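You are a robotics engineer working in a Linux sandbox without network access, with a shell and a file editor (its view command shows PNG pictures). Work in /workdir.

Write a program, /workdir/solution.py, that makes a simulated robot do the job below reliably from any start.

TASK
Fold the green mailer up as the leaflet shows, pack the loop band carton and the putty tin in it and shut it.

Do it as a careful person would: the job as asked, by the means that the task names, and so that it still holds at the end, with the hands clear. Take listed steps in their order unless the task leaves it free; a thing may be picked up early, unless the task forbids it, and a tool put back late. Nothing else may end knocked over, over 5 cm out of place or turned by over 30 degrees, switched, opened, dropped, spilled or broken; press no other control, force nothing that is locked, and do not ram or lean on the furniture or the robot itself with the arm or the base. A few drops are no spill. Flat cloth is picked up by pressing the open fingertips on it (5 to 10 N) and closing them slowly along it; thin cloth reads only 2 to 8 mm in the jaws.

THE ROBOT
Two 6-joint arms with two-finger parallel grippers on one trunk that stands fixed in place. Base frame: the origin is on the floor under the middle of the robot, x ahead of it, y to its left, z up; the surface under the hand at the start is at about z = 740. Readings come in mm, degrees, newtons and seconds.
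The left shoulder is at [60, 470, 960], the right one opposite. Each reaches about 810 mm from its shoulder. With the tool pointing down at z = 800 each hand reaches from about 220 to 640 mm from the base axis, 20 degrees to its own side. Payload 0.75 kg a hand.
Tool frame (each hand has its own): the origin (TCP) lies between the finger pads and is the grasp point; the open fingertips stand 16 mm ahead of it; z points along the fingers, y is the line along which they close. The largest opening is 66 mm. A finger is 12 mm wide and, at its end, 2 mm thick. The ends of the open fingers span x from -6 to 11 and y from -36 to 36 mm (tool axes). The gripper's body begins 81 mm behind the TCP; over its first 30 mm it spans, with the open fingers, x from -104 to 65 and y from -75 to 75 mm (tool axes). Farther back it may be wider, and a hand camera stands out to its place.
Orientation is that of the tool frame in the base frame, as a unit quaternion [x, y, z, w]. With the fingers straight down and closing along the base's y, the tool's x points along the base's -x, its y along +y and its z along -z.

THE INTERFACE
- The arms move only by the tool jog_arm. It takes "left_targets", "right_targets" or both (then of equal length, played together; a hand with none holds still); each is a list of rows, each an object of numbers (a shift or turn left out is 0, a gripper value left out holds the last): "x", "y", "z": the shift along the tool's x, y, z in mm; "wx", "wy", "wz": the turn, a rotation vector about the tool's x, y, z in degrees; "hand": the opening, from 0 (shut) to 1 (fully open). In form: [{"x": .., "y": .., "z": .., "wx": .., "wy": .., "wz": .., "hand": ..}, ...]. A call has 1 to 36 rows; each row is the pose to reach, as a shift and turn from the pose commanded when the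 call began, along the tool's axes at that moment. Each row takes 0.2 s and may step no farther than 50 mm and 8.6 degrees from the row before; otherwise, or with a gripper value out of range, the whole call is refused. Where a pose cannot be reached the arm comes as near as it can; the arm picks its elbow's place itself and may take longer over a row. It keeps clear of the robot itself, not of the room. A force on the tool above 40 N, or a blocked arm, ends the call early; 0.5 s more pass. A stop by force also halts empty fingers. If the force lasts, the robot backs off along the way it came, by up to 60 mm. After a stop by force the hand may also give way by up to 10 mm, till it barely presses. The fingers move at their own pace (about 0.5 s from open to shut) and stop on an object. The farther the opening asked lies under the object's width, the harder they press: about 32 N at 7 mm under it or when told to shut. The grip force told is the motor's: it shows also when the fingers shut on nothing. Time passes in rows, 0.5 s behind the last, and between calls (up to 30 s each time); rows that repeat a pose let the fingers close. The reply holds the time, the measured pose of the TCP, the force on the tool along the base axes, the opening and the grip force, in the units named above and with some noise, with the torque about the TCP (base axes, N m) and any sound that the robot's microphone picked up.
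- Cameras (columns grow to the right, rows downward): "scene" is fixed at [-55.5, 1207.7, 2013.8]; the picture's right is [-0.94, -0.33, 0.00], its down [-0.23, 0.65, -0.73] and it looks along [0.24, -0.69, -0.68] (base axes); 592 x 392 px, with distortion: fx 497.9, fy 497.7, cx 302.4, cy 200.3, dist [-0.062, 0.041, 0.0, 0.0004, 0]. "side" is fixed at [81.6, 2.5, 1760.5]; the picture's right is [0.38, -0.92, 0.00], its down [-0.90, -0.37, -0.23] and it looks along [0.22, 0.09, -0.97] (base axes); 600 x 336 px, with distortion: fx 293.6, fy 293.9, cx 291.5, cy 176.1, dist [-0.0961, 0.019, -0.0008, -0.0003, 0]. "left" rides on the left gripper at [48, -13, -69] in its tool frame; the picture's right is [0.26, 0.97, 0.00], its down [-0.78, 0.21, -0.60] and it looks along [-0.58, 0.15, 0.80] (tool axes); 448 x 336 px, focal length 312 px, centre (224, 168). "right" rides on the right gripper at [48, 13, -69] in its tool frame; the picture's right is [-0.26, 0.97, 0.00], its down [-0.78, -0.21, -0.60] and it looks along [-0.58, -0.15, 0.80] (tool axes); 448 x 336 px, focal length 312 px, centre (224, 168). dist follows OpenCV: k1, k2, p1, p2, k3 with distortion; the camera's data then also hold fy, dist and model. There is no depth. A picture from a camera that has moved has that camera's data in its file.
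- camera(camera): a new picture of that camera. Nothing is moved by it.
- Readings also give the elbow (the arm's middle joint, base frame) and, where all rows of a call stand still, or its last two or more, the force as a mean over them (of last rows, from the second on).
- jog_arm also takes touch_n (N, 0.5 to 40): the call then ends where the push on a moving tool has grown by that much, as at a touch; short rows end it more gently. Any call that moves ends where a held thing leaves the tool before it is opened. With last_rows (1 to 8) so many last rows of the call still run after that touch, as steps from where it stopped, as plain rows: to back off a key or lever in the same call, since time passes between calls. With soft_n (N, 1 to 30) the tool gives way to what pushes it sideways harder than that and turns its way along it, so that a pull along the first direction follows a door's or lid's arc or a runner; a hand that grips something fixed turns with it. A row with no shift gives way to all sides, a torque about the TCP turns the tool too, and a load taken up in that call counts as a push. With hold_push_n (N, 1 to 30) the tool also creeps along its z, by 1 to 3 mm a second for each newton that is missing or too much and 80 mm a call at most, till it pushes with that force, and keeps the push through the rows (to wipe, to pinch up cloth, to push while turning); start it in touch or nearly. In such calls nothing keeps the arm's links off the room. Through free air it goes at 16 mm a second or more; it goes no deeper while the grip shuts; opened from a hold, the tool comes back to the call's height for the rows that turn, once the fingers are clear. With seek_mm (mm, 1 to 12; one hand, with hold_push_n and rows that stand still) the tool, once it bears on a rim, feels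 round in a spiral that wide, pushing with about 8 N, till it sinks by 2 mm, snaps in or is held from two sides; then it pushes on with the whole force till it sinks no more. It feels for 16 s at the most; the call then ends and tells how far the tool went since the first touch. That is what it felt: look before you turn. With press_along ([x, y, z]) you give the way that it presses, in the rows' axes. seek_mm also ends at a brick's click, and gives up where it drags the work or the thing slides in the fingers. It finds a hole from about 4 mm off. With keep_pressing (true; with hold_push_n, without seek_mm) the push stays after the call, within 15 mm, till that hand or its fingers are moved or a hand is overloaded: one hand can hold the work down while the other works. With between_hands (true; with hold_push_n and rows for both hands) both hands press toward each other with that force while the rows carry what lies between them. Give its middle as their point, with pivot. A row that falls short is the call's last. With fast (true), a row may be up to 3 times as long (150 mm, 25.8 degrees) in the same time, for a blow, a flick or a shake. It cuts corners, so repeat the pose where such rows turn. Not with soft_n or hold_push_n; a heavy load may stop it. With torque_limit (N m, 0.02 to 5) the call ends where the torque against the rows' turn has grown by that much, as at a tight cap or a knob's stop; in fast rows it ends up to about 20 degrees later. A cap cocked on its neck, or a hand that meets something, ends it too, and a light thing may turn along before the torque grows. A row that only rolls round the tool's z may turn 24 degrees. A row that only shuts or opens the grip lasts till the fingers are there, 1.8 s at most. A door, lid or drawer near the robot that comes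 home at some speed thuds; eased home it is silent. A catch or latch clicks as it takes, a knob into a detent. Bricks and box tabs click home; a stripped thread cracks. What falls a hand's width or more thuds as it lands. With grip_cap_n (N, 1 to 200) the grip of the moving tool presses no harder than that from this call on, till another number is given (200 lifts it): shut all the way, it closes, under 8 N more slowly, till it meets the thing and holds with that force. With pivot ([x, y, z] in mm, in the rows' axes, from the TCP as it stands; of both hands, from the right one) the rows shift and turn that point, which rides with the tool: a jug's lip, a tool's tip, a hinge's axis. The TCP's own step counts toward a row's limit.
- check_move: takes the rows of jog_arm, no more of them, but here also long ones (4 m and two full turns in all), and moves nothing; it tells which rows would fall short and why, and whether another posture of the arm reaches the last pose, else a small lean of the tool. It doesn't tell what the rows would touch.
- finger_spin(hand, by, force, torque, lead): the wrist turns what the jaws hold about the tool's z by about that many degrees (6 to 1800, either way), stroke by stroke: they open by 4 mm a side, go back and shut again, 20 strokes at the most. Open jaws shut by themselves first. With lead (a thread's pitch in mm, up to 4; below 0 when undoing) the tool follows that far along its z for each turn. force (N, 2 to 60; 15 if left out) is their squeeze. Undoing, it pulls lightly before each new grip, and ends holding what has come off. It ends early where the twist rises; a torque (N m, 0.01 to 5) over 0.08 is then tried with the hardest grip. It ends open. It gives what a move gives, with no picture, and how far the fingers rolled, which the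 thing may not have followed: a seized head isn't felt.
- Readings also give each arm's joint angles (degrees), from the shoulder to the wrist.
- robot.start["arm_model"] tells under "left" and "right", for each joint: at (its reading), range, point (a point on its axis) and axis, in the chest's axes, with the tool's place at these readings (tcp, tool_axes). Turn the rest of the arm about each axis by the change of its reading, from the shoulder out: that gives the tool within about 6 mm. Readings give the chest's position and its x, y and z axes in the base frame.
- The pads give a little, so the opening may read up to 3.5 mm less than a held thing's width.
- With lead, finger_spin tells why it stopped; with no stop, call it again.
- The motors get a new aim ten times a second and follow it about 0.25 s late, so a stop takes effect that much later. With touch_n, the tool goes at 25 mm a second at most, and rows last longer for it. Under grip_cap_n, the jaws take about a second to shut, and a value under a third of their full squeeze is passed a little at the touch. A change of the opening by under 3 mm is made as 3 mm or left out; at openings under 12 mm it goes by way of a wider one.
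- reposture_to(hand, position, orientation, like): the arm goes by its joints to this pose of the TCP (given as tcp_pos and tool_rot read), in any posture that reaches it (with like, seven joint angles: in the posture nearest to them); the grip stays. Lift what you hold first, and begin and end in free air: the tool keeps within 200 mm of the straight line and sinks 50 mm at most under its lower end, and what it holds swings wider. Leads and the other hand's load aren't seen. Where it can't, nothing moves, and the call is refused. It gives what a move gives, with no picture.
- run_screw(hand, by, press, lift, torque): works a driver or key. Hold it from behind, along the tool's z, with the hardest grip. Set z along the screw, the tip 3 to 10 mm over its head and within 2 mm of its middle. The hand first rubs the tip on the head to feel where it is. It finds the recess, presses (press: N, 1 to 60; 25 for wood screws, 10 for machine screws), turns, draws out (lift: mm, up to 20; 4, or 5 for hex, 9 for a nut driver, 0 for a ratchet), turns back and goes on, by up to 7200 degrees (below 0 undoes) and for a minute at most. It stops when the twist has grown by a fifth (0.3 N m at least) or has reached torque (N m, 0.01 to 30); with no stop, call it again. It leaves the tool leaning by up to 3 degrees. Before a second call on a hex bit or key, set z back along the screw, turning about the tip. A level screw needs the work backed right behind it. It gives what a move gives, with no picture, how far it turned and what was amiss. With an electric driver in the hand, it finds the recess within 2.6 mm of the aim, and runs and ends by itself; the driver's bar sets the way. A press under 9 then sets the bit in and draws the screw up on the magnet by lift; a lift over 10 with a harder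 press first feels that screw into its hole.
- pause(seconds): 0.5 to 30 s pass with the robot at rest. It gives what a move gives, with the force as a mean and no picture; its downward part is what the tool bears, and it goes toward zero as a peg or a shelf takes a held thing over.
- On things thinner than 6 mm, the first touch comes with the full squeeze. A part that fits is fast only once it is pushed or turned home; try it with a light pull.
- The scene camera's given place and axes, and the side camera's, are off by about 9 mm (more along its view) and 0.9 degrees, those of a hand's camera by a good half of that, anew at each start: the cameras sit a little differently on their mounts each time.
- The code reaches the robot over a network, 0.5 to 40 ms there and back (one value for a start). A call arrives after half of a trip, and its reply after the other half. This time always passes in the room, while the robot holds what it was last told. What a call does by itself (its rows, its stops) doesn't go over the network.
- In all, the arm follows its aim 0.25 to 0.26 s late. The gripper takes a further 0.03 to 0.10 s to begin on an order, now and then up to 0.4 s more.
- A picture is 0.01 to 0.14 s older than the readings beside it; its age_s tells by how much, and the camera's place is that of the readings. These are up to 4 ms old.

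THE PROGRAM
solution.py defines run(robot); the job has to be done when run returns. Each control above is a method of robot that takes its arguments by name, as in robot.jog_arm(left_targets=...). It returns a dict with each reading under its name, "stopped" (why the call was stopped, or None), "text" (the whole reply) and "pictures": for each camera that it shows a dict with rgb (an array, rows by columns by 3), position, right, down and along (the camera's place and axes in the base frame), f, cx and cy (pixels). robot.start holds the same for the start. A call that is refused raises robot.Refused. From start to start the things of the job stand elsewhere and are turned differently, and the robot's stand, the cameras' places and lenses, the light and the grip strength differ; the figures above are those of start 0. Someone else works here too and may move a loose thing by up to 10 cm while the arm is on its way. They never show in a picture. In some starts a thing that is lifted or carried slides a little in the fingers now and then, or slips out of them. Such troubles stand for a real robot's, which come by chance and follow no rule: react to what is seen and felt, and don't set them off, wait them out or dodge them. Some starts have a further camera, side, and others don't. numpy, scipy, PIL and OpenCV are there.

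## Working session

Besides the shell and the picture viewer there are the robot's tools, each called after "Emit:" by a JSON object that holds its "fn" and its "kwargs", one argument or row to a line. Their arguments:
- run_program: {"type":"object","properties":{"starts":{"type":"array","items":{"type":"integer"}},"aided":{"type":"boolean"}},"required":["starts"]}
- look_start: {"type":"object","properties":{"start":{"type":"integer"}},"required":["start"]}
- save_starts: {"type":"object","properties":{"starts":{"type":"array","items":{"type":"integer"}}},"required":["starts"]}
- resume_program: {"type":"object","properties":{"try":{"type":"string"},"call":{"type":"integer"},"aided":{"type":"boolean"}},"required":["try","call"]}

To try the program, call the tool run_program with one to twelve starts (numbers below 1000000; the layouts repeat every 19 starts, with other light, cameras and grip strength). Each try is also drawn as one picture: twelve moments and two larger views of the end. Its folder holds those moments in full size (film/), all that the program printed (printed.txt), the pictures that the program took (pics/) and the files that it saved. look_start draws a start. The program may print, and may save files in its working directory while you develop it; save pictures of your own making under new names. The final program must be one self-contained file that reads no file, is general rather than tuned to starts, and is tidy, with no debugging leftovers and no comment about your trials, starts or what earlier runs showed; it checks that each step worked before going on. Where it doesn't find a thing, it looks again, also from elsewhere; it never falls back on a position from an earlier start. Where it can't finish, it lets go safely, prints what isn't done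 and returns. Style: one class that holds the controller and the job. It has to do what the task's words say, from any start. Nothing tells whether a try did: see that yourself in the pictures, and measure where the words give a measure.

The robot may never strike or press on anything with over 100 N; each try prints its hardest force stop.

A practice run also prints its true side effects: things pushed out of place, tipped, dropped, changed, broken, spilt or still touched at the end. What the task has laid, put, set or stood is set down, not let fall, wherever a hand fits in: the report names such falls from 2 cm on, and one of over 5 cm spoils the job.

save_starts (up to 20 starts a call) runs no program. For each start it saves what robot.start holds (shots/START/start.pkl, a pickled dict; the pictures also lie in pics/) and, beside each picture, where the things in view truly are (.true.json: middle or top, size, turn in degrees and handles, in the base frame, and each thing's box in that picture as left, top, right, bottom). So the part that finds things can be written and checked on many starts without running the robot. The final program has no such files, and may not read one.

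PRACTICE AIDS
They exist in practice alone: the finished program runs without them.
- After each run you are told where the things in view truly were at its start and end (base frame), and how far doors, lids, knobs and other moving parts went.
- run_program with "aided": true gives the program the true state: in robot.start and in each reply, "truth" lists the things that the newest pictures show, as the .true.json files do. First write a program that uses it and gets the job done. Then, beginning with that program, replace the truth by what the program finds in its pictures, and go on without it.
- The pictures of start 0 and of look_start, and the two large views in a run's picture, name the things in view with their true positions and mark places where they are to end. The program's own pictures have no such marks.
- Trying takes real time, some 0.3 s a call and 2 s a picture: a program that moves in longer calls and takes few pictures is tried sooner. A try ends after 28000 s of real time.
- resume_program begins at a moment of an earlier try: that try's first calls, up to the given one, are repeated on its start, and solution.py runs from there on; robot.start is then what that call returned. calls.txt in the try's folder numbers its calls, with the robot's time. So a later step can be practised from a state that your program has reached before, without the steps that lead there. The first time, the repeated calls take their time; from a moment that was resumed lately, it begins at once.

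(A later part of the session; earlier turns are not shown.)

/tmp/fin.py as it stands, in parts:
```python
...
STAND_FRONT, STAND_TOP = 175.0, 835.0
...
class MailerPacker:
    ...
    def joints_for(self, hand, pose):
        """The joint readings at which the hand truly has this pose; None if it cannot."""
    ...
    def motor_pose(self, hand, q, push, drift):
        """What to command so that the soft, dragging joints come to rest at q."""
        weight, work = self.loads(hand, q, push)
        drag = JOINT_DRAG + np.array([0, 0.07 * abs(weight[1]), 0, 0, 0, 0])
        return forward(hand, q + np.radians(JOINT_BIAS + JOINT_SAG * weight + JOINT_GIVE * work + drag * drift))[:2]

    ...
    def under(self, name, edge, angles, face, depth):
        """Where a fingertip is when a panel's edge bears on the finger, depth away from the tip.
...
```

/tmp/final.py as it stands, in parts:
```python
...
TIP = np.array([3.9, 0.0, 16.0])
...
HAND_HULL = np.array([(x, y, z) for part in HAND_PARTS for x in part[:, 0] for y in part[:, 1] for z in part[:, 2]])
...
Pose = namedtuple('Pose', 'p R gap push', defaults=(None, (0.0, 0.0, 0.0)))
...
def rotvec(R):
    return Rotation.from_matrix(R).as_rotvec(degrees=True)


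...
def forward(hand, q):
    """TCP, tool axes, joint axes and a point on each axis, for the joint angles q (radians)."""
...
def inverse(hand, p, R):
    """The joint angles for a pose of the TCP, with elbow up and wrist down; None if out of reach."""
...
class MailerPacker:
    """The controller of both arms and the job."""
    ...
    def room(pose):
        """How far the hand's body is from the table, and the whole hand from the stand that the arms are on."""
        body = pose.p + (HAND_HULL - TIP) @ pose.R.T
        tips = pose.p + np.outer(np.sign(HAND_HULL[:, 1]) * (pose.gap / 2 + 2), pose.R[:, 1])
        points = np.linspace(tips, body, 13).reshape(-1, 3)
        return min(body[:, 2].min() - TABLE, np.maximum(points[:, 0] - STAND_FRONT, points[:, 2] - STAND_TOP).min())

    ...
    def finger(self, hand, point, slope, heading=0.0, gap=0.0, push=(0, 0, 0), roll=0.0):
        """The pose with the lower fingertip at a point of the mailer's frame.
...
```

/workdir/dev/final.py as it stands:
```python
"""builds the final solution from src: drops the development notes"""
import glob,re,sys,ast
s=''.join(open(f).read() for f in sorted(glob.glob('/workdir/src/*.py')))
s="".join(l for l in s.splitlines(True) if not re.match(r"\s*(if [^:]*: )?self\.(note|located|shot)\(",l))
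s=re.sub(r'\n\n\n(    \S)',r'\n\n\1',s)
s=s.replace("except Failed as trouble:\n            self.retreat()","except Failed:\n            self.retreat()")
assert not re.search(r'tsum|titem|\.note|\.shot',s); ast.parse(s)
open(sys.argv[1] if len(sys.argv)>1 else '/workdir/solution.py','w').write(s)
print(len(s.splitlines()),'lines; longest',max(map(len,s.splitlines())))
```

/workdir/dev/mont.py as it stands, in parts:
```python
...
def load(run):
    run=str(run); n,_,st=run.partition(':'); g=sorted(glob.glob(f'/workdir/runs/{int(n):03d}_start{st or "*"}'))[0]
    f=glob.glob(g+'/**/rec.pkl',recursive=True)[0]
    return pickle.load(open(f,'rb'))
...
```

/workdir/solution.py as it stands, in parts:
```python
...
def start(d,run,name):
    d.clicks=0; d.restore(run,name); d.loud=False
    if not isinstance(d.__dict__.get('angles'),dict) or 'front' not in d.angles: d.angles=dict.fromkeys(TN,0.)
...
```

View /workdir/dev/a.png

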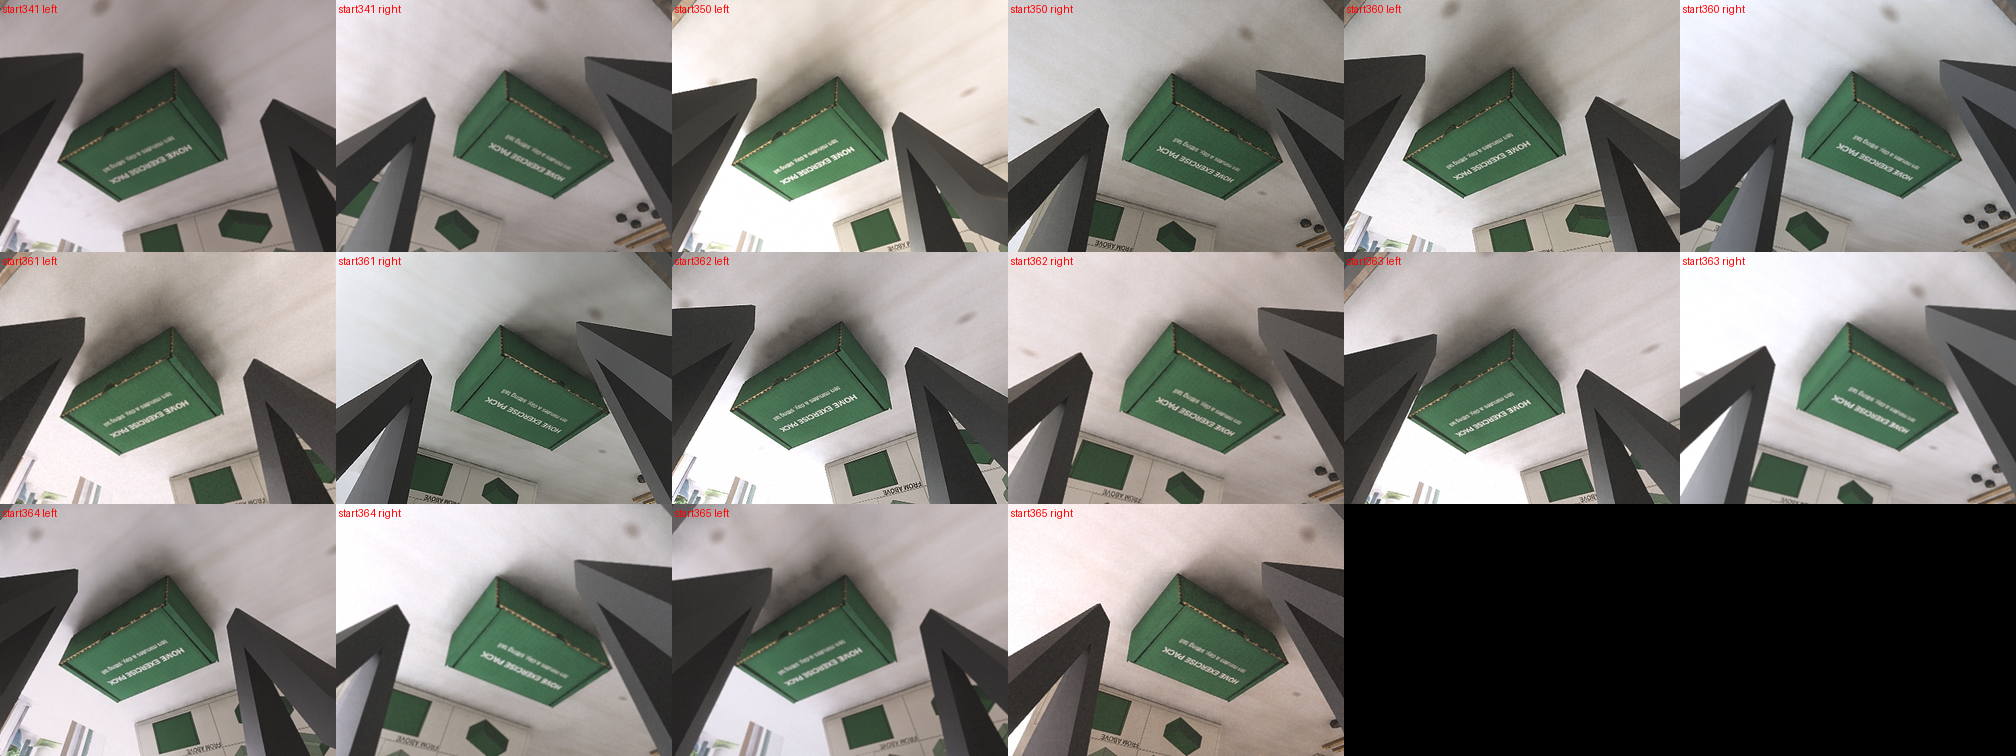

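```bash
cd /workdir; awk '$1>=160 && $1<=200' runs/083_start360/log.txt | cut -c1-210; grep -n "def raise_front" -A48 src/d_fold.py; cat dev/job.py
```

```text
160 pry 5.13 11.25,4.69,0.59 @412,10,741 y-3 t0 BW:88.8 RBE:-33
166 chink 3.00 @412,11,741 y-3 t0 BW:88.8 RBE:-32.9
169 pry 5.77 13.23,7.95,1.46 @414,11,741 y-4 t0 BW:88.8 FW:11.2 RBE:-32.9
176 chink 4.00 @414,11,741 y-4 t0 BW:88.8 FW:13.6 RBE:-32.9
179 pry 13.63 0.76,4.17,-7.52 @415,11,742 y-4 t0 BW:88.7 FW:49.4 RBE:-32.9
180 pried @414,11,741 y-4 t0 BW:88.7 FW:22.1 LBE:-32.9 RBE:-32.9
186 front l -110,-50,12 e 1.6,-1.3,6.0 F 1,-3,-1 g36  left hand out of reach, approached as far as the arm can: row 2 (row 2: the arm would meet the robot's body; s @415,12,741 y-4 t0 BW:88.7 FW:22.1 LBE:-32.9 
186 TROUBLE a hand met something on its way @415,12,741 y-4 t0 BW:88.7 FW:22.1 LBE:-32.9 RBE:-32.9
196 LOC 413,13,-3 d -0.7,0.3,0.3 sh 0.92 FW=21(22) LFE=1(0) RFE=1(1) RBE=-38(-33)
196 AGAIN the front wall does not stand
227:    def raise_front(self):
228-        """Gets a finger under the front wall and bends it far over, so that it stays upright."""
229-        def pusher(angle, force=0.0, off=0.0):
230-            tip = self.under('front', (-124.1, -50), {'front': angle}, 68, 11) - off * X
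231-            slant = np.interp(angle, (40, 90, 155), (80, 105, 165))
232-            slope, heading = (np.interp(angle, (75, 150), ends) for ends in ((70, 56), (90, 75)))
233-            return self.finger('left', np.append(tip[:2], max(tip[2], 2.0)), slope, heading, 36,
234-                               force * np.array([sin(slant), 0, cos(slant)]), 180)
235-
236-        def sweep(stops, **how):
237-            self.move(left=[pusher(*stop) for stop in stops], **how,
238-                      right=[held._replace(push=held.push - pusher(*stop).push * [1, 1, 0]) for stop in stops])
239-
240-        start, holder = max(15, self.angles['front'] - 5), self.finger('right', (16, -86, CARD), 47)
241-        if self.angles['front'] < 10:
242-            self.hold('right', self.finger('right', (4, -90, CARD), 46, -5), 16)
243-            self.swing(left=self.finger('left', (-128, -58, 70), 80, 90, OPENING, roll=180))
244-            self.pry_up('left', ['front'], (-124.1, -58), 45, 180)
245-            self.let_up(['right'])
246-            self.press(right=holder._replace(push=-14 * Z))
247-        else:
248-            self.hold('right', holder, 14)
249-            self.swing(left=raised(pusher(start, off=9), 70))
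250-        held = self.aim['right']
251-        self.move(left=pusher(start, off=9), speed=80)
252-        angles = np.linspace(start, 156, 11)
253-        forces = np.interp(angles, (15, 45, 90, 135, 156), (2, 4, 4.5, 7, 11))
254-        sweep([(start, 0), *zip(angles, forces)], speed=30, rest=2)
255-        self.note('crushed', self.tsum())
256-        self.wait(15)
257-        sweep([(145, 4), (135, 2), (120, 0), (105, 0), (90, 0)], speed=40)
258-        self.let_up(['right'], 15)
259-        self.withdraw(left=60, right=60)
260-        self.angles.update({'front': 88.0, 'left front ear': -12.0, 'right front ear': -12.0})
261-
262-    def right_back(self, hand):
263-        """Pushes the lid from behind till the back wall is upright again."""
264-        def pusher(back, off=0.0, out=0.0):
265-            tip = self.on('flap', (262, (60 + out) * SIDE[hand], -5 - off), {**self.angles, 'back': back})
266-            return self.finger(hand, self.local(tip), 25, -15)
267-
268-        now = self.angles['back']
269-        self.swing(**{hand: pusher(now, 30, 110)})
270-        self.move(**{hand: [pusher(now, 30), pusher(now), pusher(87.5)]}, speed=60, rest=2)
271-        self.note('righted', self.tsum())
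272-        self.move(**{hand: [pusher(now, 30), pusher(now, 30, 130)]}, speed=100)
273-        self.angles['back'] = 87.0
274-
275-    def fold_ear(self, hand, end, angle):
NAMES='cal aside back front ears right left packed shut end'.split()
def main(d):
    d.hide=(); first=0
    if RESUME: start(d,*RESUME); first=NAMES.index(RESUME[1])+1
    for name,(_,step) in list(zip(NAMES,d.stages()))[first:]:
        d.tag=name
        try: step()
        except Failed as t:
            d.note('GAVE UP',t); d.give_up(); return
        d.snap(name)
        if name=='cal': d.tsum(); d.off=0 if d.tbox is None else d.box-d.tbox
        if name==STOP: break
```

```bash
cd /workdir; python3 - <<'EOF'
import pickle,glob,re
rec=pickle.load(open('runs/083_start360/rec.pkl','rb'))
for x in rec:
    if 179<=x['n']<=186: print(x['n'],x['kind'],x['reply'].get('left_joint angles'),x['reply'].get('left_tcp_pos'),x['reply'].get('right_tcp_pos'),x['reply'].get('text','')[:420] if x['n']>=183 else '')
EOF
grep -c "out of reach" runs/08[0-3]_start*/log.txt | grep -v ":0"; grep -n "def pry_up" -B42 -A32 src/d_fold.py; awk '$1>=120 && $1<=160' runs/083_start360/log.txt | cut -c1-170
```

```text
179 jog_arm [69.0, 52.1, 0.0, 58.6, -22.4, 61.8, -22.1] [332.4, -51.4, 805.3] [429.2, -93.3, 762.3] 
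180 jog_arm [73.4, 50.4, 0.0, 63.0, -23.4, 59.6, -16.9] [290.0, -60.9, 801.1] [429.3, -93.4, 762.3] 
181 jog_arm [73.4, 50.3, 0.0, 63.1, -23.4, 59.6, -16.9] [289.9, -60.8, 801.3] [429.4, -93.0, 788.6] 
182 jog_arm [73.4, 50.3, 0.0, 63.1, -23.4, 59.6, -16.9] [289.9, -60.8, 801.5] [439.4, -92.8, 770.2] 
183 jog_arm [73.4, 50.2, 0.0, 63.2, -23.4, 59.6, -16.9] [290.0, -60.6, 801.8] [438.7, -92.0, 762.1] t: 322.8
left_tcp_pos: [290.0, -60.6, 801.8]
left_tool_rot: [0.758, 0.624, 0.131, 0.139]
left_ft_force: [5.3, -16.8, -5.2]
left_wrist_torque: [0.1, 0.04, 0.05]
left_gripper_width: 65.8
left_finger_force: 0.1
left_joint angles: [73.4, 50.2, 0.0, 63.2, -23.4, 59.6, -16.9]
left_elbow: [137.0, 212.9, 1106.2]
right_tcp_pos: [438.7, -92.0, 762.1]
right_tool_rot: [0.035, 0.921, 0.387, 0.01]
right_ft_force: [-6.5, -4.9, 17.9
184 jog_arm [73.9, 51.0, 0.0, 67.5, -26.3, 54.9, -12.9] [286.4, -53.1, 775.3] [438.8, -91.9, 762.1] t: 323.8
left_tcp_pos: [286.4, -53.1, 775.3]
left_tool_rot: [0.755, 0.624, 0.138, 0.146]
left_ft_force: [1.2, -2.7, 3.5]
left_wrist_torque: [0.26, 0.1, 0.16]
left_gripper_width: 35.8
left_finger_force: 0.1
left_joint angles: [73.9, 51.0, 0.0, 67.5, -26.3, 54.9, -12.9]
left_elbow: [134.8, 210.0, 1102.0]
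left hand out of reach, approached as far as the arm can: row 2 (row 2: the arm would meet the robot's body; short b
185 reposture_to [73.9, 51.0, 0.0, 67.4, -26.2, 55.1, -13.2] [286.2, -52.8, 775.5] [438.8, -91.9, 762.1] t: 324.5
left_tcp_pos: [286.2, -52.8, 775.5]
left_tool_rot: [0.756, 0.623, 0.138, 0.145]
left_ft_force: [-0.3, 1.7, -1.1]
left_wrist_torque: [0.22, -0.01, 0.1]
left_gripper_width: 35.8
left_finger_force: 0.1
left_joint angles: [73.9, 51.0, 0.0, 67.4, -26.2, 55.1, -13.2]
left_elbow: [134.8, 210.0, 1102.0]
right_tcp_pos: [438.8, -91.9, 762.1]
right_tool_rot: [0.035, 0.921, 0.387, 0.01]
right_ft_force: [-5.1, -5.5, 18.6
186 reposture_to [73.9, 51.0, 0.0, 67.4, -26.2, 55.0, -13.2] [286.2, -53.2, 775.6] [438.9, -91.7, 762.4] t: 325.2
left_tcp_pos: [286.2, -53.2, 775.6]
left_tool_rot: [0.756, 0.623, 0.138, 0.146]
left_ft_force: [1.0, -3.4, -1.4]
left_wrist_torque: [0.28, -0.01, 0.09]
left_gripper_width: 35.8
left_finger_force: 0.1
left_joint angles: [73.9, 51.0, 0.0, 67.4, -26.2, 55.0, -13.2]
left_elbow: [134.8, 210.0, 1102.0]
right_tcp_pos: [438.9, -91.7, 762.4]
right_tool_rot: [0.037, 0.921, 0.388, 0.01]
right_ft_force: [-3.1, -1.7, 0.1
runs/083_start360/log.txt:1
70-        helper, held = OTHER[hand], self.aim[OTHER[hand]]
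71-        inward = -np.array([*PANELS[creases[-1]].outward, 0.0])
72-        heading, stand = 90 * inward[0], np.array([*edge, 0.5]) - 4 * inward
73-
74-        def lifter(point, slope, force=0.0, down=0.0):
75-            return self.finger(hand, point, slope, heading, OPENING, force * inward - down * Z, roll)
76-
77-        def meet_edge(slope):
78-            self.move(**{hand: [lifter(stand + 4 * Z, slope), lifter(stand, slope), lifter(stand, slope, down=2.6)]},
79-                      speed=30, rest=1)
80-            table = self.tip(hand)[2]
81-            for lift, down in ((-0.5, 1.5), (-0.5, 0.0), (0.3, 0.0)):
82-                self.move(**{hand: lifter((*edge, table + lift), slope, 4, down)}, speed=20, rest=1)
83-                if (self.tip(hand) - stand) @ inward > 2:
84-                    break
85-            return np.append(self.tip(hand)[:2], table)
86-
87-        self.move(**{hand: lifter(stand + 8 * Z, 80)}, speed=100)
88-        touch = meet_edge(80)
89-        for height in np.arange(3, 7.1):
90-            self.move(**{hand: lifter(touch + height * Z, 80, 4)}, speed=20)
91-            if self.tip(hand)[2] > touch[2] + 1 + len(creases):
92-                break
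93-        easing = [lifter(touch + (2 + force / 4) * Z, 80, force) for force in (4, 4, 3, 2, 1, 0)]
94-        self.move(**{hand: easing + [lifter(stand + 2 * Z, 80)]}, speed=10)
95-        self.note('chink', height, self.tsum())
96-        touch = meet_edge(72)
97-        arc = []
98-        for bend in np.linspace(0, top, 7):
99-            R, shift = folded(creases[-1], dict.fromkeys(creases, bend))
100-            arc.append((touch + R @ [*edge, 0] + shift - [*edge, 0], max(72, 6 + bend * len(creases))))
101-        forces = np.array([5.5, 5.5, 5.5, 5, 4, 3.5, 3]) * (1.0 if len(creases) == 1 else 0.7)
102-        self.move(**{hand: [lifter(*stop, force) for stop, force in zip(arc, forces)],
103-                     helper: held._replace(push=held.push - self.way(*2.5 * inward))}, speed=30, rest=2)
104-        end, slope = arc[-1]
105-        overrun = (self.tip(hand) - end) @ inward
106-        self.note('pry', (touch - stand) @ inward, self.tip(hand) - end, self.tsum())
107-        away = [(point - 2 * inward, slope) for point, slope in arc[-1:3:-1]]
108-        away.append((np.append(stand[:2], away[-1][0][2]) - 10 * inward, 72))
109-        self.move(**{hand: [lifter(*stop) for stop in away], helper: held}, speed=30)
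110-        return overrun < (5 if len(creases) == 1 else 4)
111-
112:    def pry_up(self, *how):
113-        if not any(self.pry(*how) for _ in range(4)):
114-            raise Failed('the edge of the card could not be lifted')
115-        self.note('pried', self.tsum())
116-
117-    def under(self, name, edge, angles, face, depth):
118-        """Where a fingertip is when a panel's edge bears on the finger, depth away from the tip.
119-
120-        face is how steep that side of the finger is; a steeper panel bears on the tip itself.
121-        """
122-        R, shift = folded(name, angles)
123-        outward = np.array([*PANELS[name].outward, 0.0])
124-        along = R @ outward
125-        if along @ outward > cos(face) and along[2] >= -0.5:
126-            along = cos(face) * outward + sin(face) * Z
127-        return R @ np.array([*edge, 0.0]) + shift - depth * along
128-
129-    def withdraw(self, **lengths):
130-        """Draws the hands back along their fingers."""
131-        self.move(**{hand: self.aim[hand]._replace(p=self.aim[hand].p - length * self.aim[hand].R[:, 2], push=(0, 0, 0))
132-                     for hand, length in lengths.items()})
133-
134-    def pinches(self, hand):
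135-        return 0.5 < self.reading[hand + '_gripper_width'] < 8
136-
137-    def pinch(self, **poses):
138-        """Shuts the fingers on the card."""
139-        self.move(**poses, rest=4)
140-        if not all(self.pinches(hand) for hand in poses):
141-            raise Failed('the fingers did not get hold of the card')
142-
143-    def retreat(self):
144-        """Sets down what is carried, lets go of the card, draws the hands out and parks them."""
120 pried @301,13,742 y10 t0 LLW:18.1
135 crushed @411,6,741 y-3 t0 BW:146.6 L:10.1 LBE:-21.1 LLW:-23.2 RBE:-21.1
141 back @410,10,742 y-2 t0 BW:88.8 LBE:-33 LLW:-2.3
143 detour left 0.00,30.00,0.00 20 18.80
146 LOC 408,11,-2 d -0.1,0.8,-0.3 sh 0.72 BW=88(89) LBE=-36(-33) LLW=-4(-2) RBE=-37(-33)
146 SNAP back
146 detour right 0.00,-30.00,0.00 2.74 1.54
157 chink 5.00 @411,10,741 y-3 t0 BW:88.8 RBE:-33
160 pry 5.13 11.25,4.69,0.59 @412,10,741 y-3 t0 BW:88.8 RBE:-33
```

```bash
cd /workdir; python3 - <<'EOF'
import pickle,glob,re,numpy as np
rec=pickle.load(open('runs/083_start360/rec.pkl','rb'))
for x in rec:
    if x['n']==184: print([l for l in x['reply']['text'].split('\n') if 'reach' in l]); print({k:v for k,v in x.items() if k not in('reply','state','errors')}.keys()); print(np.round(x['errors']['left'],1))
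# reading poses of the left hand nearest the body in the front stage
for r in sorted(glob.glob('runs/08[013]_start*')):
    try: rec=pickle.load(open(r+'/rec.pkl','rb'))
    except: continue
    P=[(x['reply']['left_elbow'],x['reply']['left_tcp_pos'],x['reply']['left_joint angles']) for x in rec if x['tag']=='front' and 'left_elbow' in x['reply']]
    e=min(P,key=lambda p:np.hypot(*p[0][:2]))
    print(r[-8:],round(np.hypot(*e[0][:2])),np.round(e[0]).astype(int),np.round(e[1]).astype(int),e[2][0],end=' | ')
EOF
grep -l "robot's body" runs/*/log.txt runs/*/calls.txt 2>/dev/null
```

```text
["left hand out of reach, approached as far as the arm can: row 2 (row 2: the arm would meet the robot's body; short by 5.0 mm and 0.0 degrees)"]
dict_keys(['kind', 'n', 'tag', 'cam', 'box'])
[-1.9 -0.2  0.2  4.2  2.   5.   0.2 -1.  -1.  -0.3 -0.2  0.1 -2.4  1.4
  3.6 -0.5 -0.2  0.1]
start300 254 [ 148  206 1087] [298 -52 770] 71.6 | start301 256 [ 151  207 1086] [295 -49 767] 71.0 | start302 249 [ 140  206 1091] [292 -55 773] 73.2 | start303 243 [ 137  201 1083] [291 -66 770] 74.0 | start304 253 [ 145  208 1093] [294 -44 769] 72.1 | start305 253 [ 145  207 1090] [297 -52 771] 72.0 | start306 252 [ 140  210 1100] [291 -48 771] 72.8 | start307 251 [ 151  200 1072] [306 -57 768] 71.3 | start308 247 [ 142  202 1083] [294 -57 766] 72.9 | start309 250 [ 143  205 1088] [296 -56 771] 72.5 | start310 251 [ 144  205 1086] [299 -50 772] 72.4 | start311 250 [ 142  206 1091] [289 -48 766] 72.7 | start320 260 [ 151  212 1096] [295 -37 766] 70.6 | start321 251 [ 141  207 1094] [294 -50 772] 72.8 | start322 245 [ 138  203 1087] [292 -62 771] 73.8 | start323 254 [ 146  208 1092] [297 -41 769] 71.8 | start324 255 [ 146  209 1093] [299 -48 771] 71.7 | start325 256 [ 140  214 1107] [290 -40 772] 72.6 | start326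 252 [ 140  210 1099] [290 -40 771] 72.8 | start327 251 [ 143  206 1091] [295 -51 768] 72.5 | start328 257 [ 146  212 1099] [299 -45 771] 71.7 | start329 254 [ 143  210 1097] [298 -41 771] 72.2 | start330 255 [ 141  212 1103] [288 -38 768] 72.5 | start331 251 [ 142  207 1094] [293 -58 770] 72.6 | start341 249 [ 136  209 1099] [288 -55 772] 73.7 | start350 252 [ 144  207 1092] [297 -58 769] 72.2 | start360 250 [ 135  210 1102] [286 -53 775] 73.9 | start361 256 [ 143  212 1102] [291 -36 770] 72.2 | start362 258 [ 142  215 1107] [291 -40 771] 72.1 | start363 254 [ 139  212 1103] [288 -46 774] 72.9 | start364 251 [ 142  207 1094] [293 -44 770] 72.7 | start365 251 [ 142  207 1093] [292 -49 766] 72.8 | runs/067_start15/log.txt
runs/068_start45/log.txt
runs/083_start360/log.txt
```

```bash
cd /workdir; sed -n 1,68p src/d_fold.py; sed -n 170,226p src/d_fold.py; grep -n "STATION" src/*.py; grep -h -A1 "robot's body" runs/067_start15/log.txt runs/068_start45/log.txt | cut -c1-230
```

```text
    # ---------------------------------------------------------------- ways to hold and to fold

    def finger(self, hand, point, slope, heading=0.0, gap=0.0, push=(0, 0, 0), roll=0.0):
        """The pose with the lower fingertip at a point of the mailer's frame.

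        The hand comes from its own side, sloping down, turned toward the lid by heading. Its camera
        is on the side of the front wall, unless it is rolled about the fingers.
        """
        level = self.way(sin(heading), -SIDE[hand] * cos(heading), 0)
        fingers, upward = cos(slope) * level - sin(slope) * Z, sin(slope) * level + cos(slope) * Z
        R = tool_axes(fingers, SIDE[hand] * np.cross(Z, -level)) @ turn(SIDE[hand] * roll * Z)
        return Pose(self.at(*point) + upward * gap / 2, R, gap, self.way(*push))

    def carried(self, pose, name, before, after):
        """The pose that a hand takes when the panel that it holds goes from one set of angles to another."""
        (R0, shift0), (R1, shift1) = folded(name, before), folded(name, after)
        frame = about_z(np.radians(self.box[2]))
        return pose._replace(p=self.at(*R1 @ R0.T @ (self.local(pose.p) - shift0) + shift1),
                             R=frame @ R1 @ R0.T @ frame.T @ pose.R)

    def press(self, **poses):
        """Lowers closed fingers to these poses on the card, and only then adds their push."""
        free = {hand: pose._replace(push=(0, 0, 0)) for hand, pose in poses.items()}
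        self.move(**{hand: raised(pose, 8) for hand, pose in free.items()}, speed=100)
        self.move(**{hand: [raised(free[hand], 1), raised(pose, 1)] for hand, pose in poses.items()}, speed=25, rest=1)

    def let_up(self, hands, height=25):
        """Takes the push off fingers before lifting them, so that they drag nothing along."""
        paths = {}
        for hand in hands:
            aim = self.aim[hand]
            free = aim._replace(p=np.append(self.pose(hand).p[:2], aim.p[2]), push=(0, 0, 0))
            self.aim[hand] = free._replace(push=(0, 0, aim.push[2]))
            paths[hand] = [self.aim[hand], free, free, raised(free, height)]
        self.move(**paths, speed=80)

    def slide(self, goal, hands=HANDS):
        """Takes the mailer to another place, with the hands that press on it or hold it."""
        start, aims = self.box.copy(), {hand: self.aim[hand] for hand in hands}
        paths = {hand: [] for hand in hands}
        for t in np.linspace(0, 1, 7):
            box = start + t * (goal - start)
            R = about_z(np.radians(box[2] - start[2]))
            for hand, aim in aims.items():
                p = np.append(box[:2], TABLE) + R @ (aim.p - np.append(start[:2], TABLE))
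                paths[hand].append(aim._replace(p=p, R=R @ aim.R))
        for hand, path in paths.items():
            drags = [unit(b.p - a.p + 1e-9) * TABLE_FRICTION * -a.push[2] for a, b in zip(path, path[1:])]
            paths[hand] = [pose._replace(push=pose.push + drag) for pose, drag in zip(path, drags[:1] + drags)] + path[-1:]
        self.move(**paths, speed=48, spin=13, rest=1)
        self.box = np.array(goal, float)

    def hold(self, hand, holder, force, **others):
        """Puts a hand down on the card to keep it in place, while the other hand gets ready."""
        self.swing(**{hand: raised(holder, 70)}, **others)
        self.press(**{hand: holder._replace(push=-force * Z)})

    def tip(self, hand):
        """Where the lower fingertip is, in the mailer's frame."""
        pose = self.pose(hand)
        return self.local(pose.p - pose.R[:, 1] * np.sign(pose.R[2, 1]) * self.aim[hand].gap / 2)

    def pry(self, hand, creases, edge, top, roll=0.0):
        """Lifts a flat panel's edge so far that its crease keeps it off the table; tells whether it came along.

        An upright finger is set on the table, slid against the edge and raised a little. That leaves
        a chink under the edge, which the finger, now leaning back, catches for the second lift.
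    def raise_back(self):
        """Takes the lid by a wing and with it bends the back wall far over, so that it stays upright."""
        def grip(back, force=0.0):
            lid = np.interp(back, (0, 90, 160), (0, -3, -10))
            wing = np.interp(back, (0, 20, 50, 91, 125, 147), (42, 35, 20, -3, -16, -30))
            fingers = -(sin(20) * X + cos(20) * Y)
            flat = Pose(self.at(*np.array([212, 140.7, CARD / 2]) + 16 * fingers),
                        tool_axes(self.way(*fingers), self.way(1, 0, 0)), 0.0,
                        self.way(-force * sin(back), 0, force * cos(back)))
            return self.carried(flat, 'left wing', {}, {'left wing': wing, 'back': back, 'lid': lid})

        def presser(back, force=0.0, off=0.0):
            tip = self.local(self.on('back', (114, -60, -1 - off), {'back': back}))
            return self.finger('right', tip, 65, -30, push=-force * Z)

        start = max(self.angles['back'], 0)
        if start < 5 and self.angles['left wing'] < 12:
            self.hold('right', self.finger('right', (190, -40, CARD), 58, 20), 13,
                      left=self.finger('left', (198, 145, 70), 80, 0, OPENING))
            self.pry_up('left', ['left wing'], (198, 140.7), 45)
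            self.let_up(['right'], 70)
        taken = grip(start)
        if start < 5:
            upward = taken.R[:, 1] * np.sign(taken.R[2, 1])
            entry = [Pose(self.at(212 + 0.36 * (v - 140), v, w) + 17 * upward, taken.R, 34.0)
                     for v, w in ((160, 45), (150, 12), (143, 3.5), (132, 4.5))]
        else:
            middle = (taken.p + self.on('left wing', (206, 126, 0), self.angles)) / 2
            entry = [Pose(middle - off * taken.R[:, 2], taken.R, OPENING) for off in (70, 30, 0)]
        self.hold('right', self.finger('right', (-30, -147, CARD), 51, 10), 8, left=entry[0])
        self.move(left=entry[1], speed=80)
        self.move(left=entry[2:] + [taken._replace(gap=34.0)], speed=25)
        self.pinch(left=taken)
        self.move(left=[grip(back, 1) for back in np.linspace(start, 65, 7)[1:]], speed=60, spin=25)
        self.slide(FRONT_STATION)
        self.move(left=[grip(back, 2) for back in (80, 95, 110, 125, 145)], speed=60, spin=25)
        if not self.pinches('left'):
            raise Failed('the lid slipped from the fingers')
        self.let_up(['right'], 40)
        self.withdraw(right=60)
        self.move(right=[presser(140, off=90), presser(140, off=15)])
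        self.move(right=[presser(140), presser(140, 4)], speed=30)
        self.move(left=[grip(back, 1) for back in (150, 156, 162)],
                  right=[presser(back, 12) for back in (148, 154, 160)], speed=20, rest=2)
        self.note('crushed', self.tsum())
        self.wait(15)
        self.move(left=[grip(back, 1) for back in (156, 148, 140)],
                  right=[presser(156, 4), presser(148), presser(140, off=15)], speed=30)
        self.move(right=presser(140, off=60))
        self.withdraw(right=110)
        self.swing(right=self.park_pose('right'))
        self.move(left=[grip(back) for back in (120, 100, 91)], speed=60, spin=25)
        self.note('back', self.tsum())
        self.move(left=self.aim['left']._replace(gap=40.0), rest=3)
        self.withdraw(left=60)
        self.angles.update({'back': 90.0, 'left wing': -4.0, 'left back ear': -30.0, 'right back ear': -30.0})

src/a_head.py:49:FLAT_STATION, FRONT_STATION, STATION = np.array([(295.0, 20.0, 11.0), (413.0, 8.0, -1.0), (400.0, 0.0, 0.0)])
src/d_fold.py:204:        self.slide(FRONT_STATION)
src/d_fold.py:313:        if np.abs(self.box - STATION).max() > 6:
src/d_fold.py:314:            self.slide(STATION, [hand])
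src/g_job.py:34:                self.bring(FLAT_STATION)
src/g_job.py:44:            self.bring(FRONT_STATION, next(slacks))
308 packed l -188,333,90 e -2.2,1.3,6.2 F -2,1,-5 g66  left hand out of reach, approached as far as the arm can: row 18 (row 18: the arm would meet the robot's body; @400,-5,741 y1 t0 LBE:89.5 LFE:89.5 LIW:88.8 LOW:89.6 LWT:90.5
308 TROUBLE a hand met something on its way @400,-5,741 y1 t0 LBE:89.5 LFE:89.5 LIW:88.8 LOW:89.6 LWT:90.5
--
321 packed l -188,333,90 e -1.9,0.3,7.8 F -2,1,-3 g66  left hand out of reach, approached as far as the arm can: row 18 (row 18: the arm would meet the robot's body; @400,-5,741 y1 t0 LBE:89.5 LFE:89.5 LIW:88.8 LOW:89.6 LWT:90.5
321 TROUBLE a hand met something on its way @400,-5,741 y1 t0 LBE:89.5 LFE:89.5 LIW:88.8 LOW:89.6 LWT:90.5
--
334 packed l -187,334,90 e -2.1,1.1,7.4 F -2,3,-0 g66  left hand out of reach, approached as far as the arm can: row 18 (row 18: the arm would meet the robot's body; @400,-5,741 y1 t0 LBE:89.5 LFE:89.5 LIW:88.8 LOW:89.6 LWT:90.5
334 TROUBLE a hand met something on its way @400,-5,741 y1 t0 LBE:89.5 LFE:89.5 LIW:88.8 LOW:89.6 LWT:90.5
--
347 packed l -188,334,90 e -2.3,-0.1,6.8 F 0,1,-3 g66  left hand out of reach, approached as far as the arm can: row 18 (row 18: the arm would meet the robot's body; @400,-5,741 y1 t0 LBE:89.5 LFE:89.5 LIW:88.8 LOW:89.6 LWT:90.5
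347 TROUBLE a hand met something on its way @400,-5,741 y1 t0 LBE:89.5 LFE:89.5 LIW:88.8 LOW:89.6 LWT:90.5
--
151 front l -113,-50,12 e 3.0,-3.0,6.9 F -2,9,-1 g36  left hand out of reach, approached as far as the arm can: row 3 (row 3: the arm would meet the robot's body; s @399,4,741 y-4 t0 BW:88.7 FW:12.6 LBE:-29 RBE:-28.9
151 TROUBLE a hand met something on its way @399,4,741 y-4 t0 BW:88.7 FW:12.6 LBE:-29 RBE:-28.9
```

```bash
cd /workdir; cat dev/mk2.sh; cat > dev/probe.py <<'EOF'
def run(robot):
    m=MailerPacker(robot); hand='left'
    p0=np.array(robot.start['left_tcp_pos']); R0=Rotation.from_quat(robot.start['left_tool_rot']).as_matrix()
    m.box=np.array([413.,8,0])
    def ok(p,R):
        row=dict(zip(('x','y','z','wx','wy','wz'),map(float,[*R0.T@(p-p0),*rotvec(R0.T@R)])))
        t=robot.check_move(left_targets=[row])['text']
        return "robot's body" not in t,t
    first=True
    for slope,roll,y,z in [(70,180,-50,775),(70,180,0,775),(70,180,60,775),(70,180,-90,775),(70,180,-50,815),(80,180,-50,775),(60,180,-50,775),(70,120,-50,775),(70,90,-50,775),(90,180,-50,775)]:
        R=m.finger(hand,(0,0,0),slope,90,0,roll=roll).R
        lo,hi=200.,360.
        if first: print(ok(np.array([hi,y,z]),R)[1][-400:]); print(ok(np.array([lo,y,z]),R)[1][-400:]); first=False
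        for _ in range(7):
            mid=(lo+hi)/2
            if ok(np.array([mid,y,z]),R)[0]: hi=mid
            else: lo=mid
        p=np.array([hi,y,z]); q=inverse(hand,p,R); P=forward(hand,q)[3]
        body=p+HAND_HULL@R.T
        print(slope,roll,y,z,'x',round(hi),'elbow',P[2].round(),'wrist',P[3].round(),'hull',body[body[:,0].argmin()].round(),'room',round(m.room(Pose(p+R@TIP,R,36.))))
EOF
python3 dev/final.py; cat dev/probe.py >> solution.py
```

```text
#!/bin/sh
cd /workdir; cat src/*.py dev/d.py dev/clash.py "$@" > solution.py; python3 -m py_compile solution.py
1843 lines; longest 124
```

Emit:
{"fn": "run_program", "kwargs": {
  "starts": [360],
  "aided": true
}}

```text
start 360: the program ran to its end; ended at 0 s after 72 calls; force stops 0; side effects: none; picture: runs/084_start360/film.png
truly, at the start (base frame, mm): green mailer middle [324.0, -86.0, 741.0], turned -78.0 degrees; loop band carton middle [348.0, 343.0, 749.0], turned 99.0 degrees; green mailer inside top [327.0, -85.0, 743.0], turned -78.0 degrees; putty tin middle [562.0, -261.0, 749.0], turned -169.0 degrees; green mailer right outer wall middle [350.0, -213.0, 741.0], turned to 0.0 degrees (shut 90.0, open 0.0); green mailer right back ear middle [439.0, -186.0, 741.0], turned to 0.0 degrees (shut 90.0, open 0.0); green mailer right wall top middle [358.0, -247.0, 741.0], turned to 0.0 degrees (shut 90.0, open 0.0); green mailer right inner wall middle [365.0, -280.0, 741.0], turned to 0.0 degrees (shut 90.0, open 0.0); green mailer right front ear middle [259.0, -224.0, 741.0], turned to -0.0 degrees (shut 90.0, open 0.0); green mailer back wall middle [415.0, -66.0, 741.0], turned to -0.0 degrees (shut 90.0, open 0.0); green mailer right lid wing middle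 [528.0, -155.0, 741.0], turned to 0.0 degrees (shut 90.0, open 0.0); green mailer front wall middle [233.0, -105.0, 741.0], turned to 0.0 degrees (shut 90.0, open 0.0); green mailer left inner wall middle [282.0, 109.0, 741.0], turned to 0.0 degrees (shut 90.0, open 0.0); green mailer left wall top middle [289.0, 76.0, 741.0], turned to 0.0 degrees (shut 90.0, open 0.0); green mailer lid middle [504.0, -48.0, 741.0], turned to -0.0 degrees (shut 90.0, open 0.0); green mailer left outer wall middle [297.0, 42.0, 741.0], turned to 0.0 degrees (shut 90.0, open 0.0)
truly, at the end (base frame, mm): green mailer middle [324.0, -86.0, 741.0], turned -78.0 degrees; loop band carton middle [348.0, 343.0, 749.0], turned 99.0 degrees; green mailer inside top [327.0, -85.0, 743.0], turned -78.0 degrees; putty tin middle [562.0, -261.0, 749.0], turned -169.0 degrees; green mailer right outer wall middle [350.0, -213.0, 741.0], turned to 0.0 degrees (shut 90.0, open 0.0); green mailer right back ear middle [439.0, -186.0, 741.0], turned to 0.0 degrees (shut 90.0, open 0.0); green mailer right wall top middle [358.0, -247.0, 741.0], turned to 0.0 degrees (shut 90.0, open 0.0); green mailer right inner wall middle [365.0, -280.0, 741.0], turned to 0.0 degrees (shut 90.0, open 0.0); green mailer right front ear middle [259.0, -224.0, 741.0], turned to -0.0 degrees (shut 90.0, open 0.0); green mailer back wall middle [415.0, -66.0, 741.0], turned to -0.0 degrees (shut 90.0, open 0.0); green mailer right lid wing middle [528.0, -155.0, 741.0], turned to 0.0 degrees (shut 90.0, open 0.0); green mailer front wall middle [233.0, -105.0, 741.0], turned to 0.0 degrees (shut 90.0, open 0.0); green mailer left inner wall middle [282.0, 109.0, 741.0], turned to 0.0 degrees (shut 90.0, open 0.0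); green mailer left wall top middle [289.0, 76.0, 741.0], turned to 0.0 degrees (shut 90.0, open 0.0); green mailer lid middle [504.0, -48.0, 741.0], turned to -0.0 degrees (shut 90.0, open 0.0); green mailer left outer wall middle [297.0, 42.0, 741.0], turned to 0.0 degrees (shut 90.0, open 0.0)
truly, parts that move: green mailer right outer wall turns from 90 (shut) to 0 (open) degrees: 0 at the start, 0 to 0 on the way, 0 at the end; green mailer right back ear turns from 90 (shut) to 0 (open) degrees: 0 at the start, 0 to 0 on the way, 0 at the end; green mailer right wall top turns from 90 (shut) to 0 (open) degrees: 0 at the start, 0 to 0 on the way, 0 at the end; green mailer right inner wall turns from 90 (shut) to 0 (open) degrees: 0 at the start, 0 to 0 on the way, 0 at the end; green mailer right front ear turns from 90 (shut) to 0 (open) degrees: -0 at the start, -0 to -0 on the way, -0 at the end; green mailer back wall turns from 90 (shut) to 0 (open) degrees: -0 at the start, -0 to -0 on the way, -0 at the end; green mailer right lid wing turns from 90 (shut) to 0 (open) degrees: 0 at the start, 0 to 0 on the way, 0 at the end; green mailer front wall turns from 90 (shut) to 0 (open) degrees: 0 at the start, 0 to 0 on the way, 0 at the end
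every row is in reach
left hand would fall short: row 1 (row 1: the arm would meet the robot's body; short by 76.0 mm and 21.0 degrees; no clear posture reaches the last pose from here)
70 180 -50 775 x 272 elbow [ 133.  207. 1099.] wrist [204. -50. 963.] hull [156. -88. 983.] room -1
70 180 0 775 x 274 elbow [ 134.  232. 1138.] wrist [205.   0. 963.] hull [158. -38. 983.] room 1
70 180 60 775 x 274 elbow [ 134.  262. 1172.] wrist [205.  60. 963.] hull [158.  22. 983.] room 1
70 180 -90 775 x 272 elbow [ 133.  187. 1052.] wrist [204. -90. 963.] hull [ 156. -128.  983.] room -1
70 180 -50 815 x 238 elbow [ 113.  218. 1125.] wrist [ 169.  -50. 1003.] hull [ 121.  -88. 1023.] room 0
80 180 -50 775 x 245 elbow [ 135.  210. 1102.] wrist [210. -50. 972.] hull [152. -28. 871.] room -6
60 180 -50 775 x 289 elbow [ 126.  204. 1095.] wrist [189. -50. 948.] hull [138. -88. 960.] room -1
70 120 -50 775 x 250 elbow [ 121.  207. 1104.] wrist [182. -50. 963.] hull [121. -64. 978.] room -16
70 90 -50 775 x 254 elbow [ 123.  207. 1104.] wrist [185. -50. 963.] hull [138. -88. 983.] room -6
90 180 -50 775 x 235 elbow [ 147.  210. 1096.] wrist [235. -50. 975.] hull [160. -72. 886.] room -1
```

```bash
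cd /workdir; python3 dev/final.py; cp solution.py /tmp/fin.py; cat > dev/t36.py <<'EOF'
import sys,pickle,glob,numpy as np
exec(open('/tmp/fin.py').read())
def stand(pose):
    body = pose.p + (HAND_HULL - TIP) @ pose.R.T
    tips = pose.p + np.outer(np.sign(HAND_HULL[:, 1]) * (pose.gap / 2 + 2), pose.R[:, 1])
    points = np.linspace(tips, body, 13).reshape(-1, 3)
    return np.maximum(points[:, 0] - STAND_FRONT, points[:, 2] - STAND_TOP).min()
rows=[]
for r in sorted(glob.glob('/workdir/runs/0[68][0-8]_start*/snap_back.pkl')):
    if r[14:17] not in('068','080','081','083'): continue
    m=MailerPacker.__new__(MailerPacker); m.__dict__.update(pickle.load(open(r,'rb')))
    tip=m.under('front',(-124.1,-50),{'front':15},68,11)-9*X
    P=[m.finger('left',np.append(tip[:2],max(tip[2],2.)),70,90,36,roll=180),m.finger('left',(-128.1,-58,0.5),72,90,66,roll=180),m.finger('left',(-138,-58,30),72,90,66,roll=180),m.finger('left',(-128.1,-58,0.5),80,90,66,roll=180)]
    o=[]
    for pose in P:
        p,R=m.motor_pose('left',m.joints_for('left',pose),(0,0,0),0.); o+= [stand(pose),stand(Pose(p+R@TIP,R,pose.gap))]
    rows.append((r[14:26],round(m.box[0]),*np.round(o).astype(int).tolist()))
for x in sorted(rows,key=lambda x:x[3])[:14]: print(x)
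A=np.array([x[1:] for x in rows]); print(len(A),A.mean(0).round(),A.std(0).round(1))
EOF
python3 dev/t36.py; grep -n "self.room(" src/*.py
```

```text
1843 lines; longest 124
('083_start341', 408, 11, 8, 23, 20, 22, 21, 38, 32)
('083_start360', 408, 11, 8, 23, 20, 23, 21, 39, 32)
('068_start45/', 403, 9, 9, 18, 22, 17, 21, 33, 36)
('080_start303', 412, 13, 13, 30, 24, 30, 26, 46, 36)
('081_start322', 412, 13, 13, 31, 23, 30, 25, 46, 36)
('068_start47/', 409, 11, 15, 27, 25, 26, 27, 43, 38)
('080_start306', 408, 11, 15, 22, 27, 21, 27, 37, 38)
('080_start311', 410, 11, 15, 26, 26, 26, 27, 42, 39)
('068_start38/', 406, 11, 16, 24, 29, 23, 27, 40, 40)
('068_start51/', 404, 11, 16, 22, 27, 21, 28, 38, 39)
('081_start325', 409, 11, 16, 22, 28, 21, 28, 38, 39)
('081_start326', 409, 11, 16, 27, 28, 26, 29, 43, 39)
('081_start330', 409, 11, 16, 25, 27, 24, 27, 41, 38)
('083_start363', 407, 11, 16, 22, 29, 22, 28, 38, 39)
44 [410.  12.  18.  27.  28.  26.  29.  43.  42.] [2.8 1.4 4.1 3.6 3.3 3.7 3.1 3.6 4.5]
src/c_calib.py:174:                pose.p[:] += max(0, 25 - self.room(pose)) * (X + Z) + max(0, TABLE + 60 - pose.p[2]) * Z
src/f_pack.py:25:            if self.joints_for(hand, pose) is not None and self.room(pose) > 20:
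src/f_pack.py:68:        return min(self.room(pose), self.card_room([pose], 30)[0], spare, 15)
src/f_pack.py:98:            if self.joints_for(hand, peek) is None or min(self.room(peek), self.card_room([peek], 30)[0]) < 10:
```

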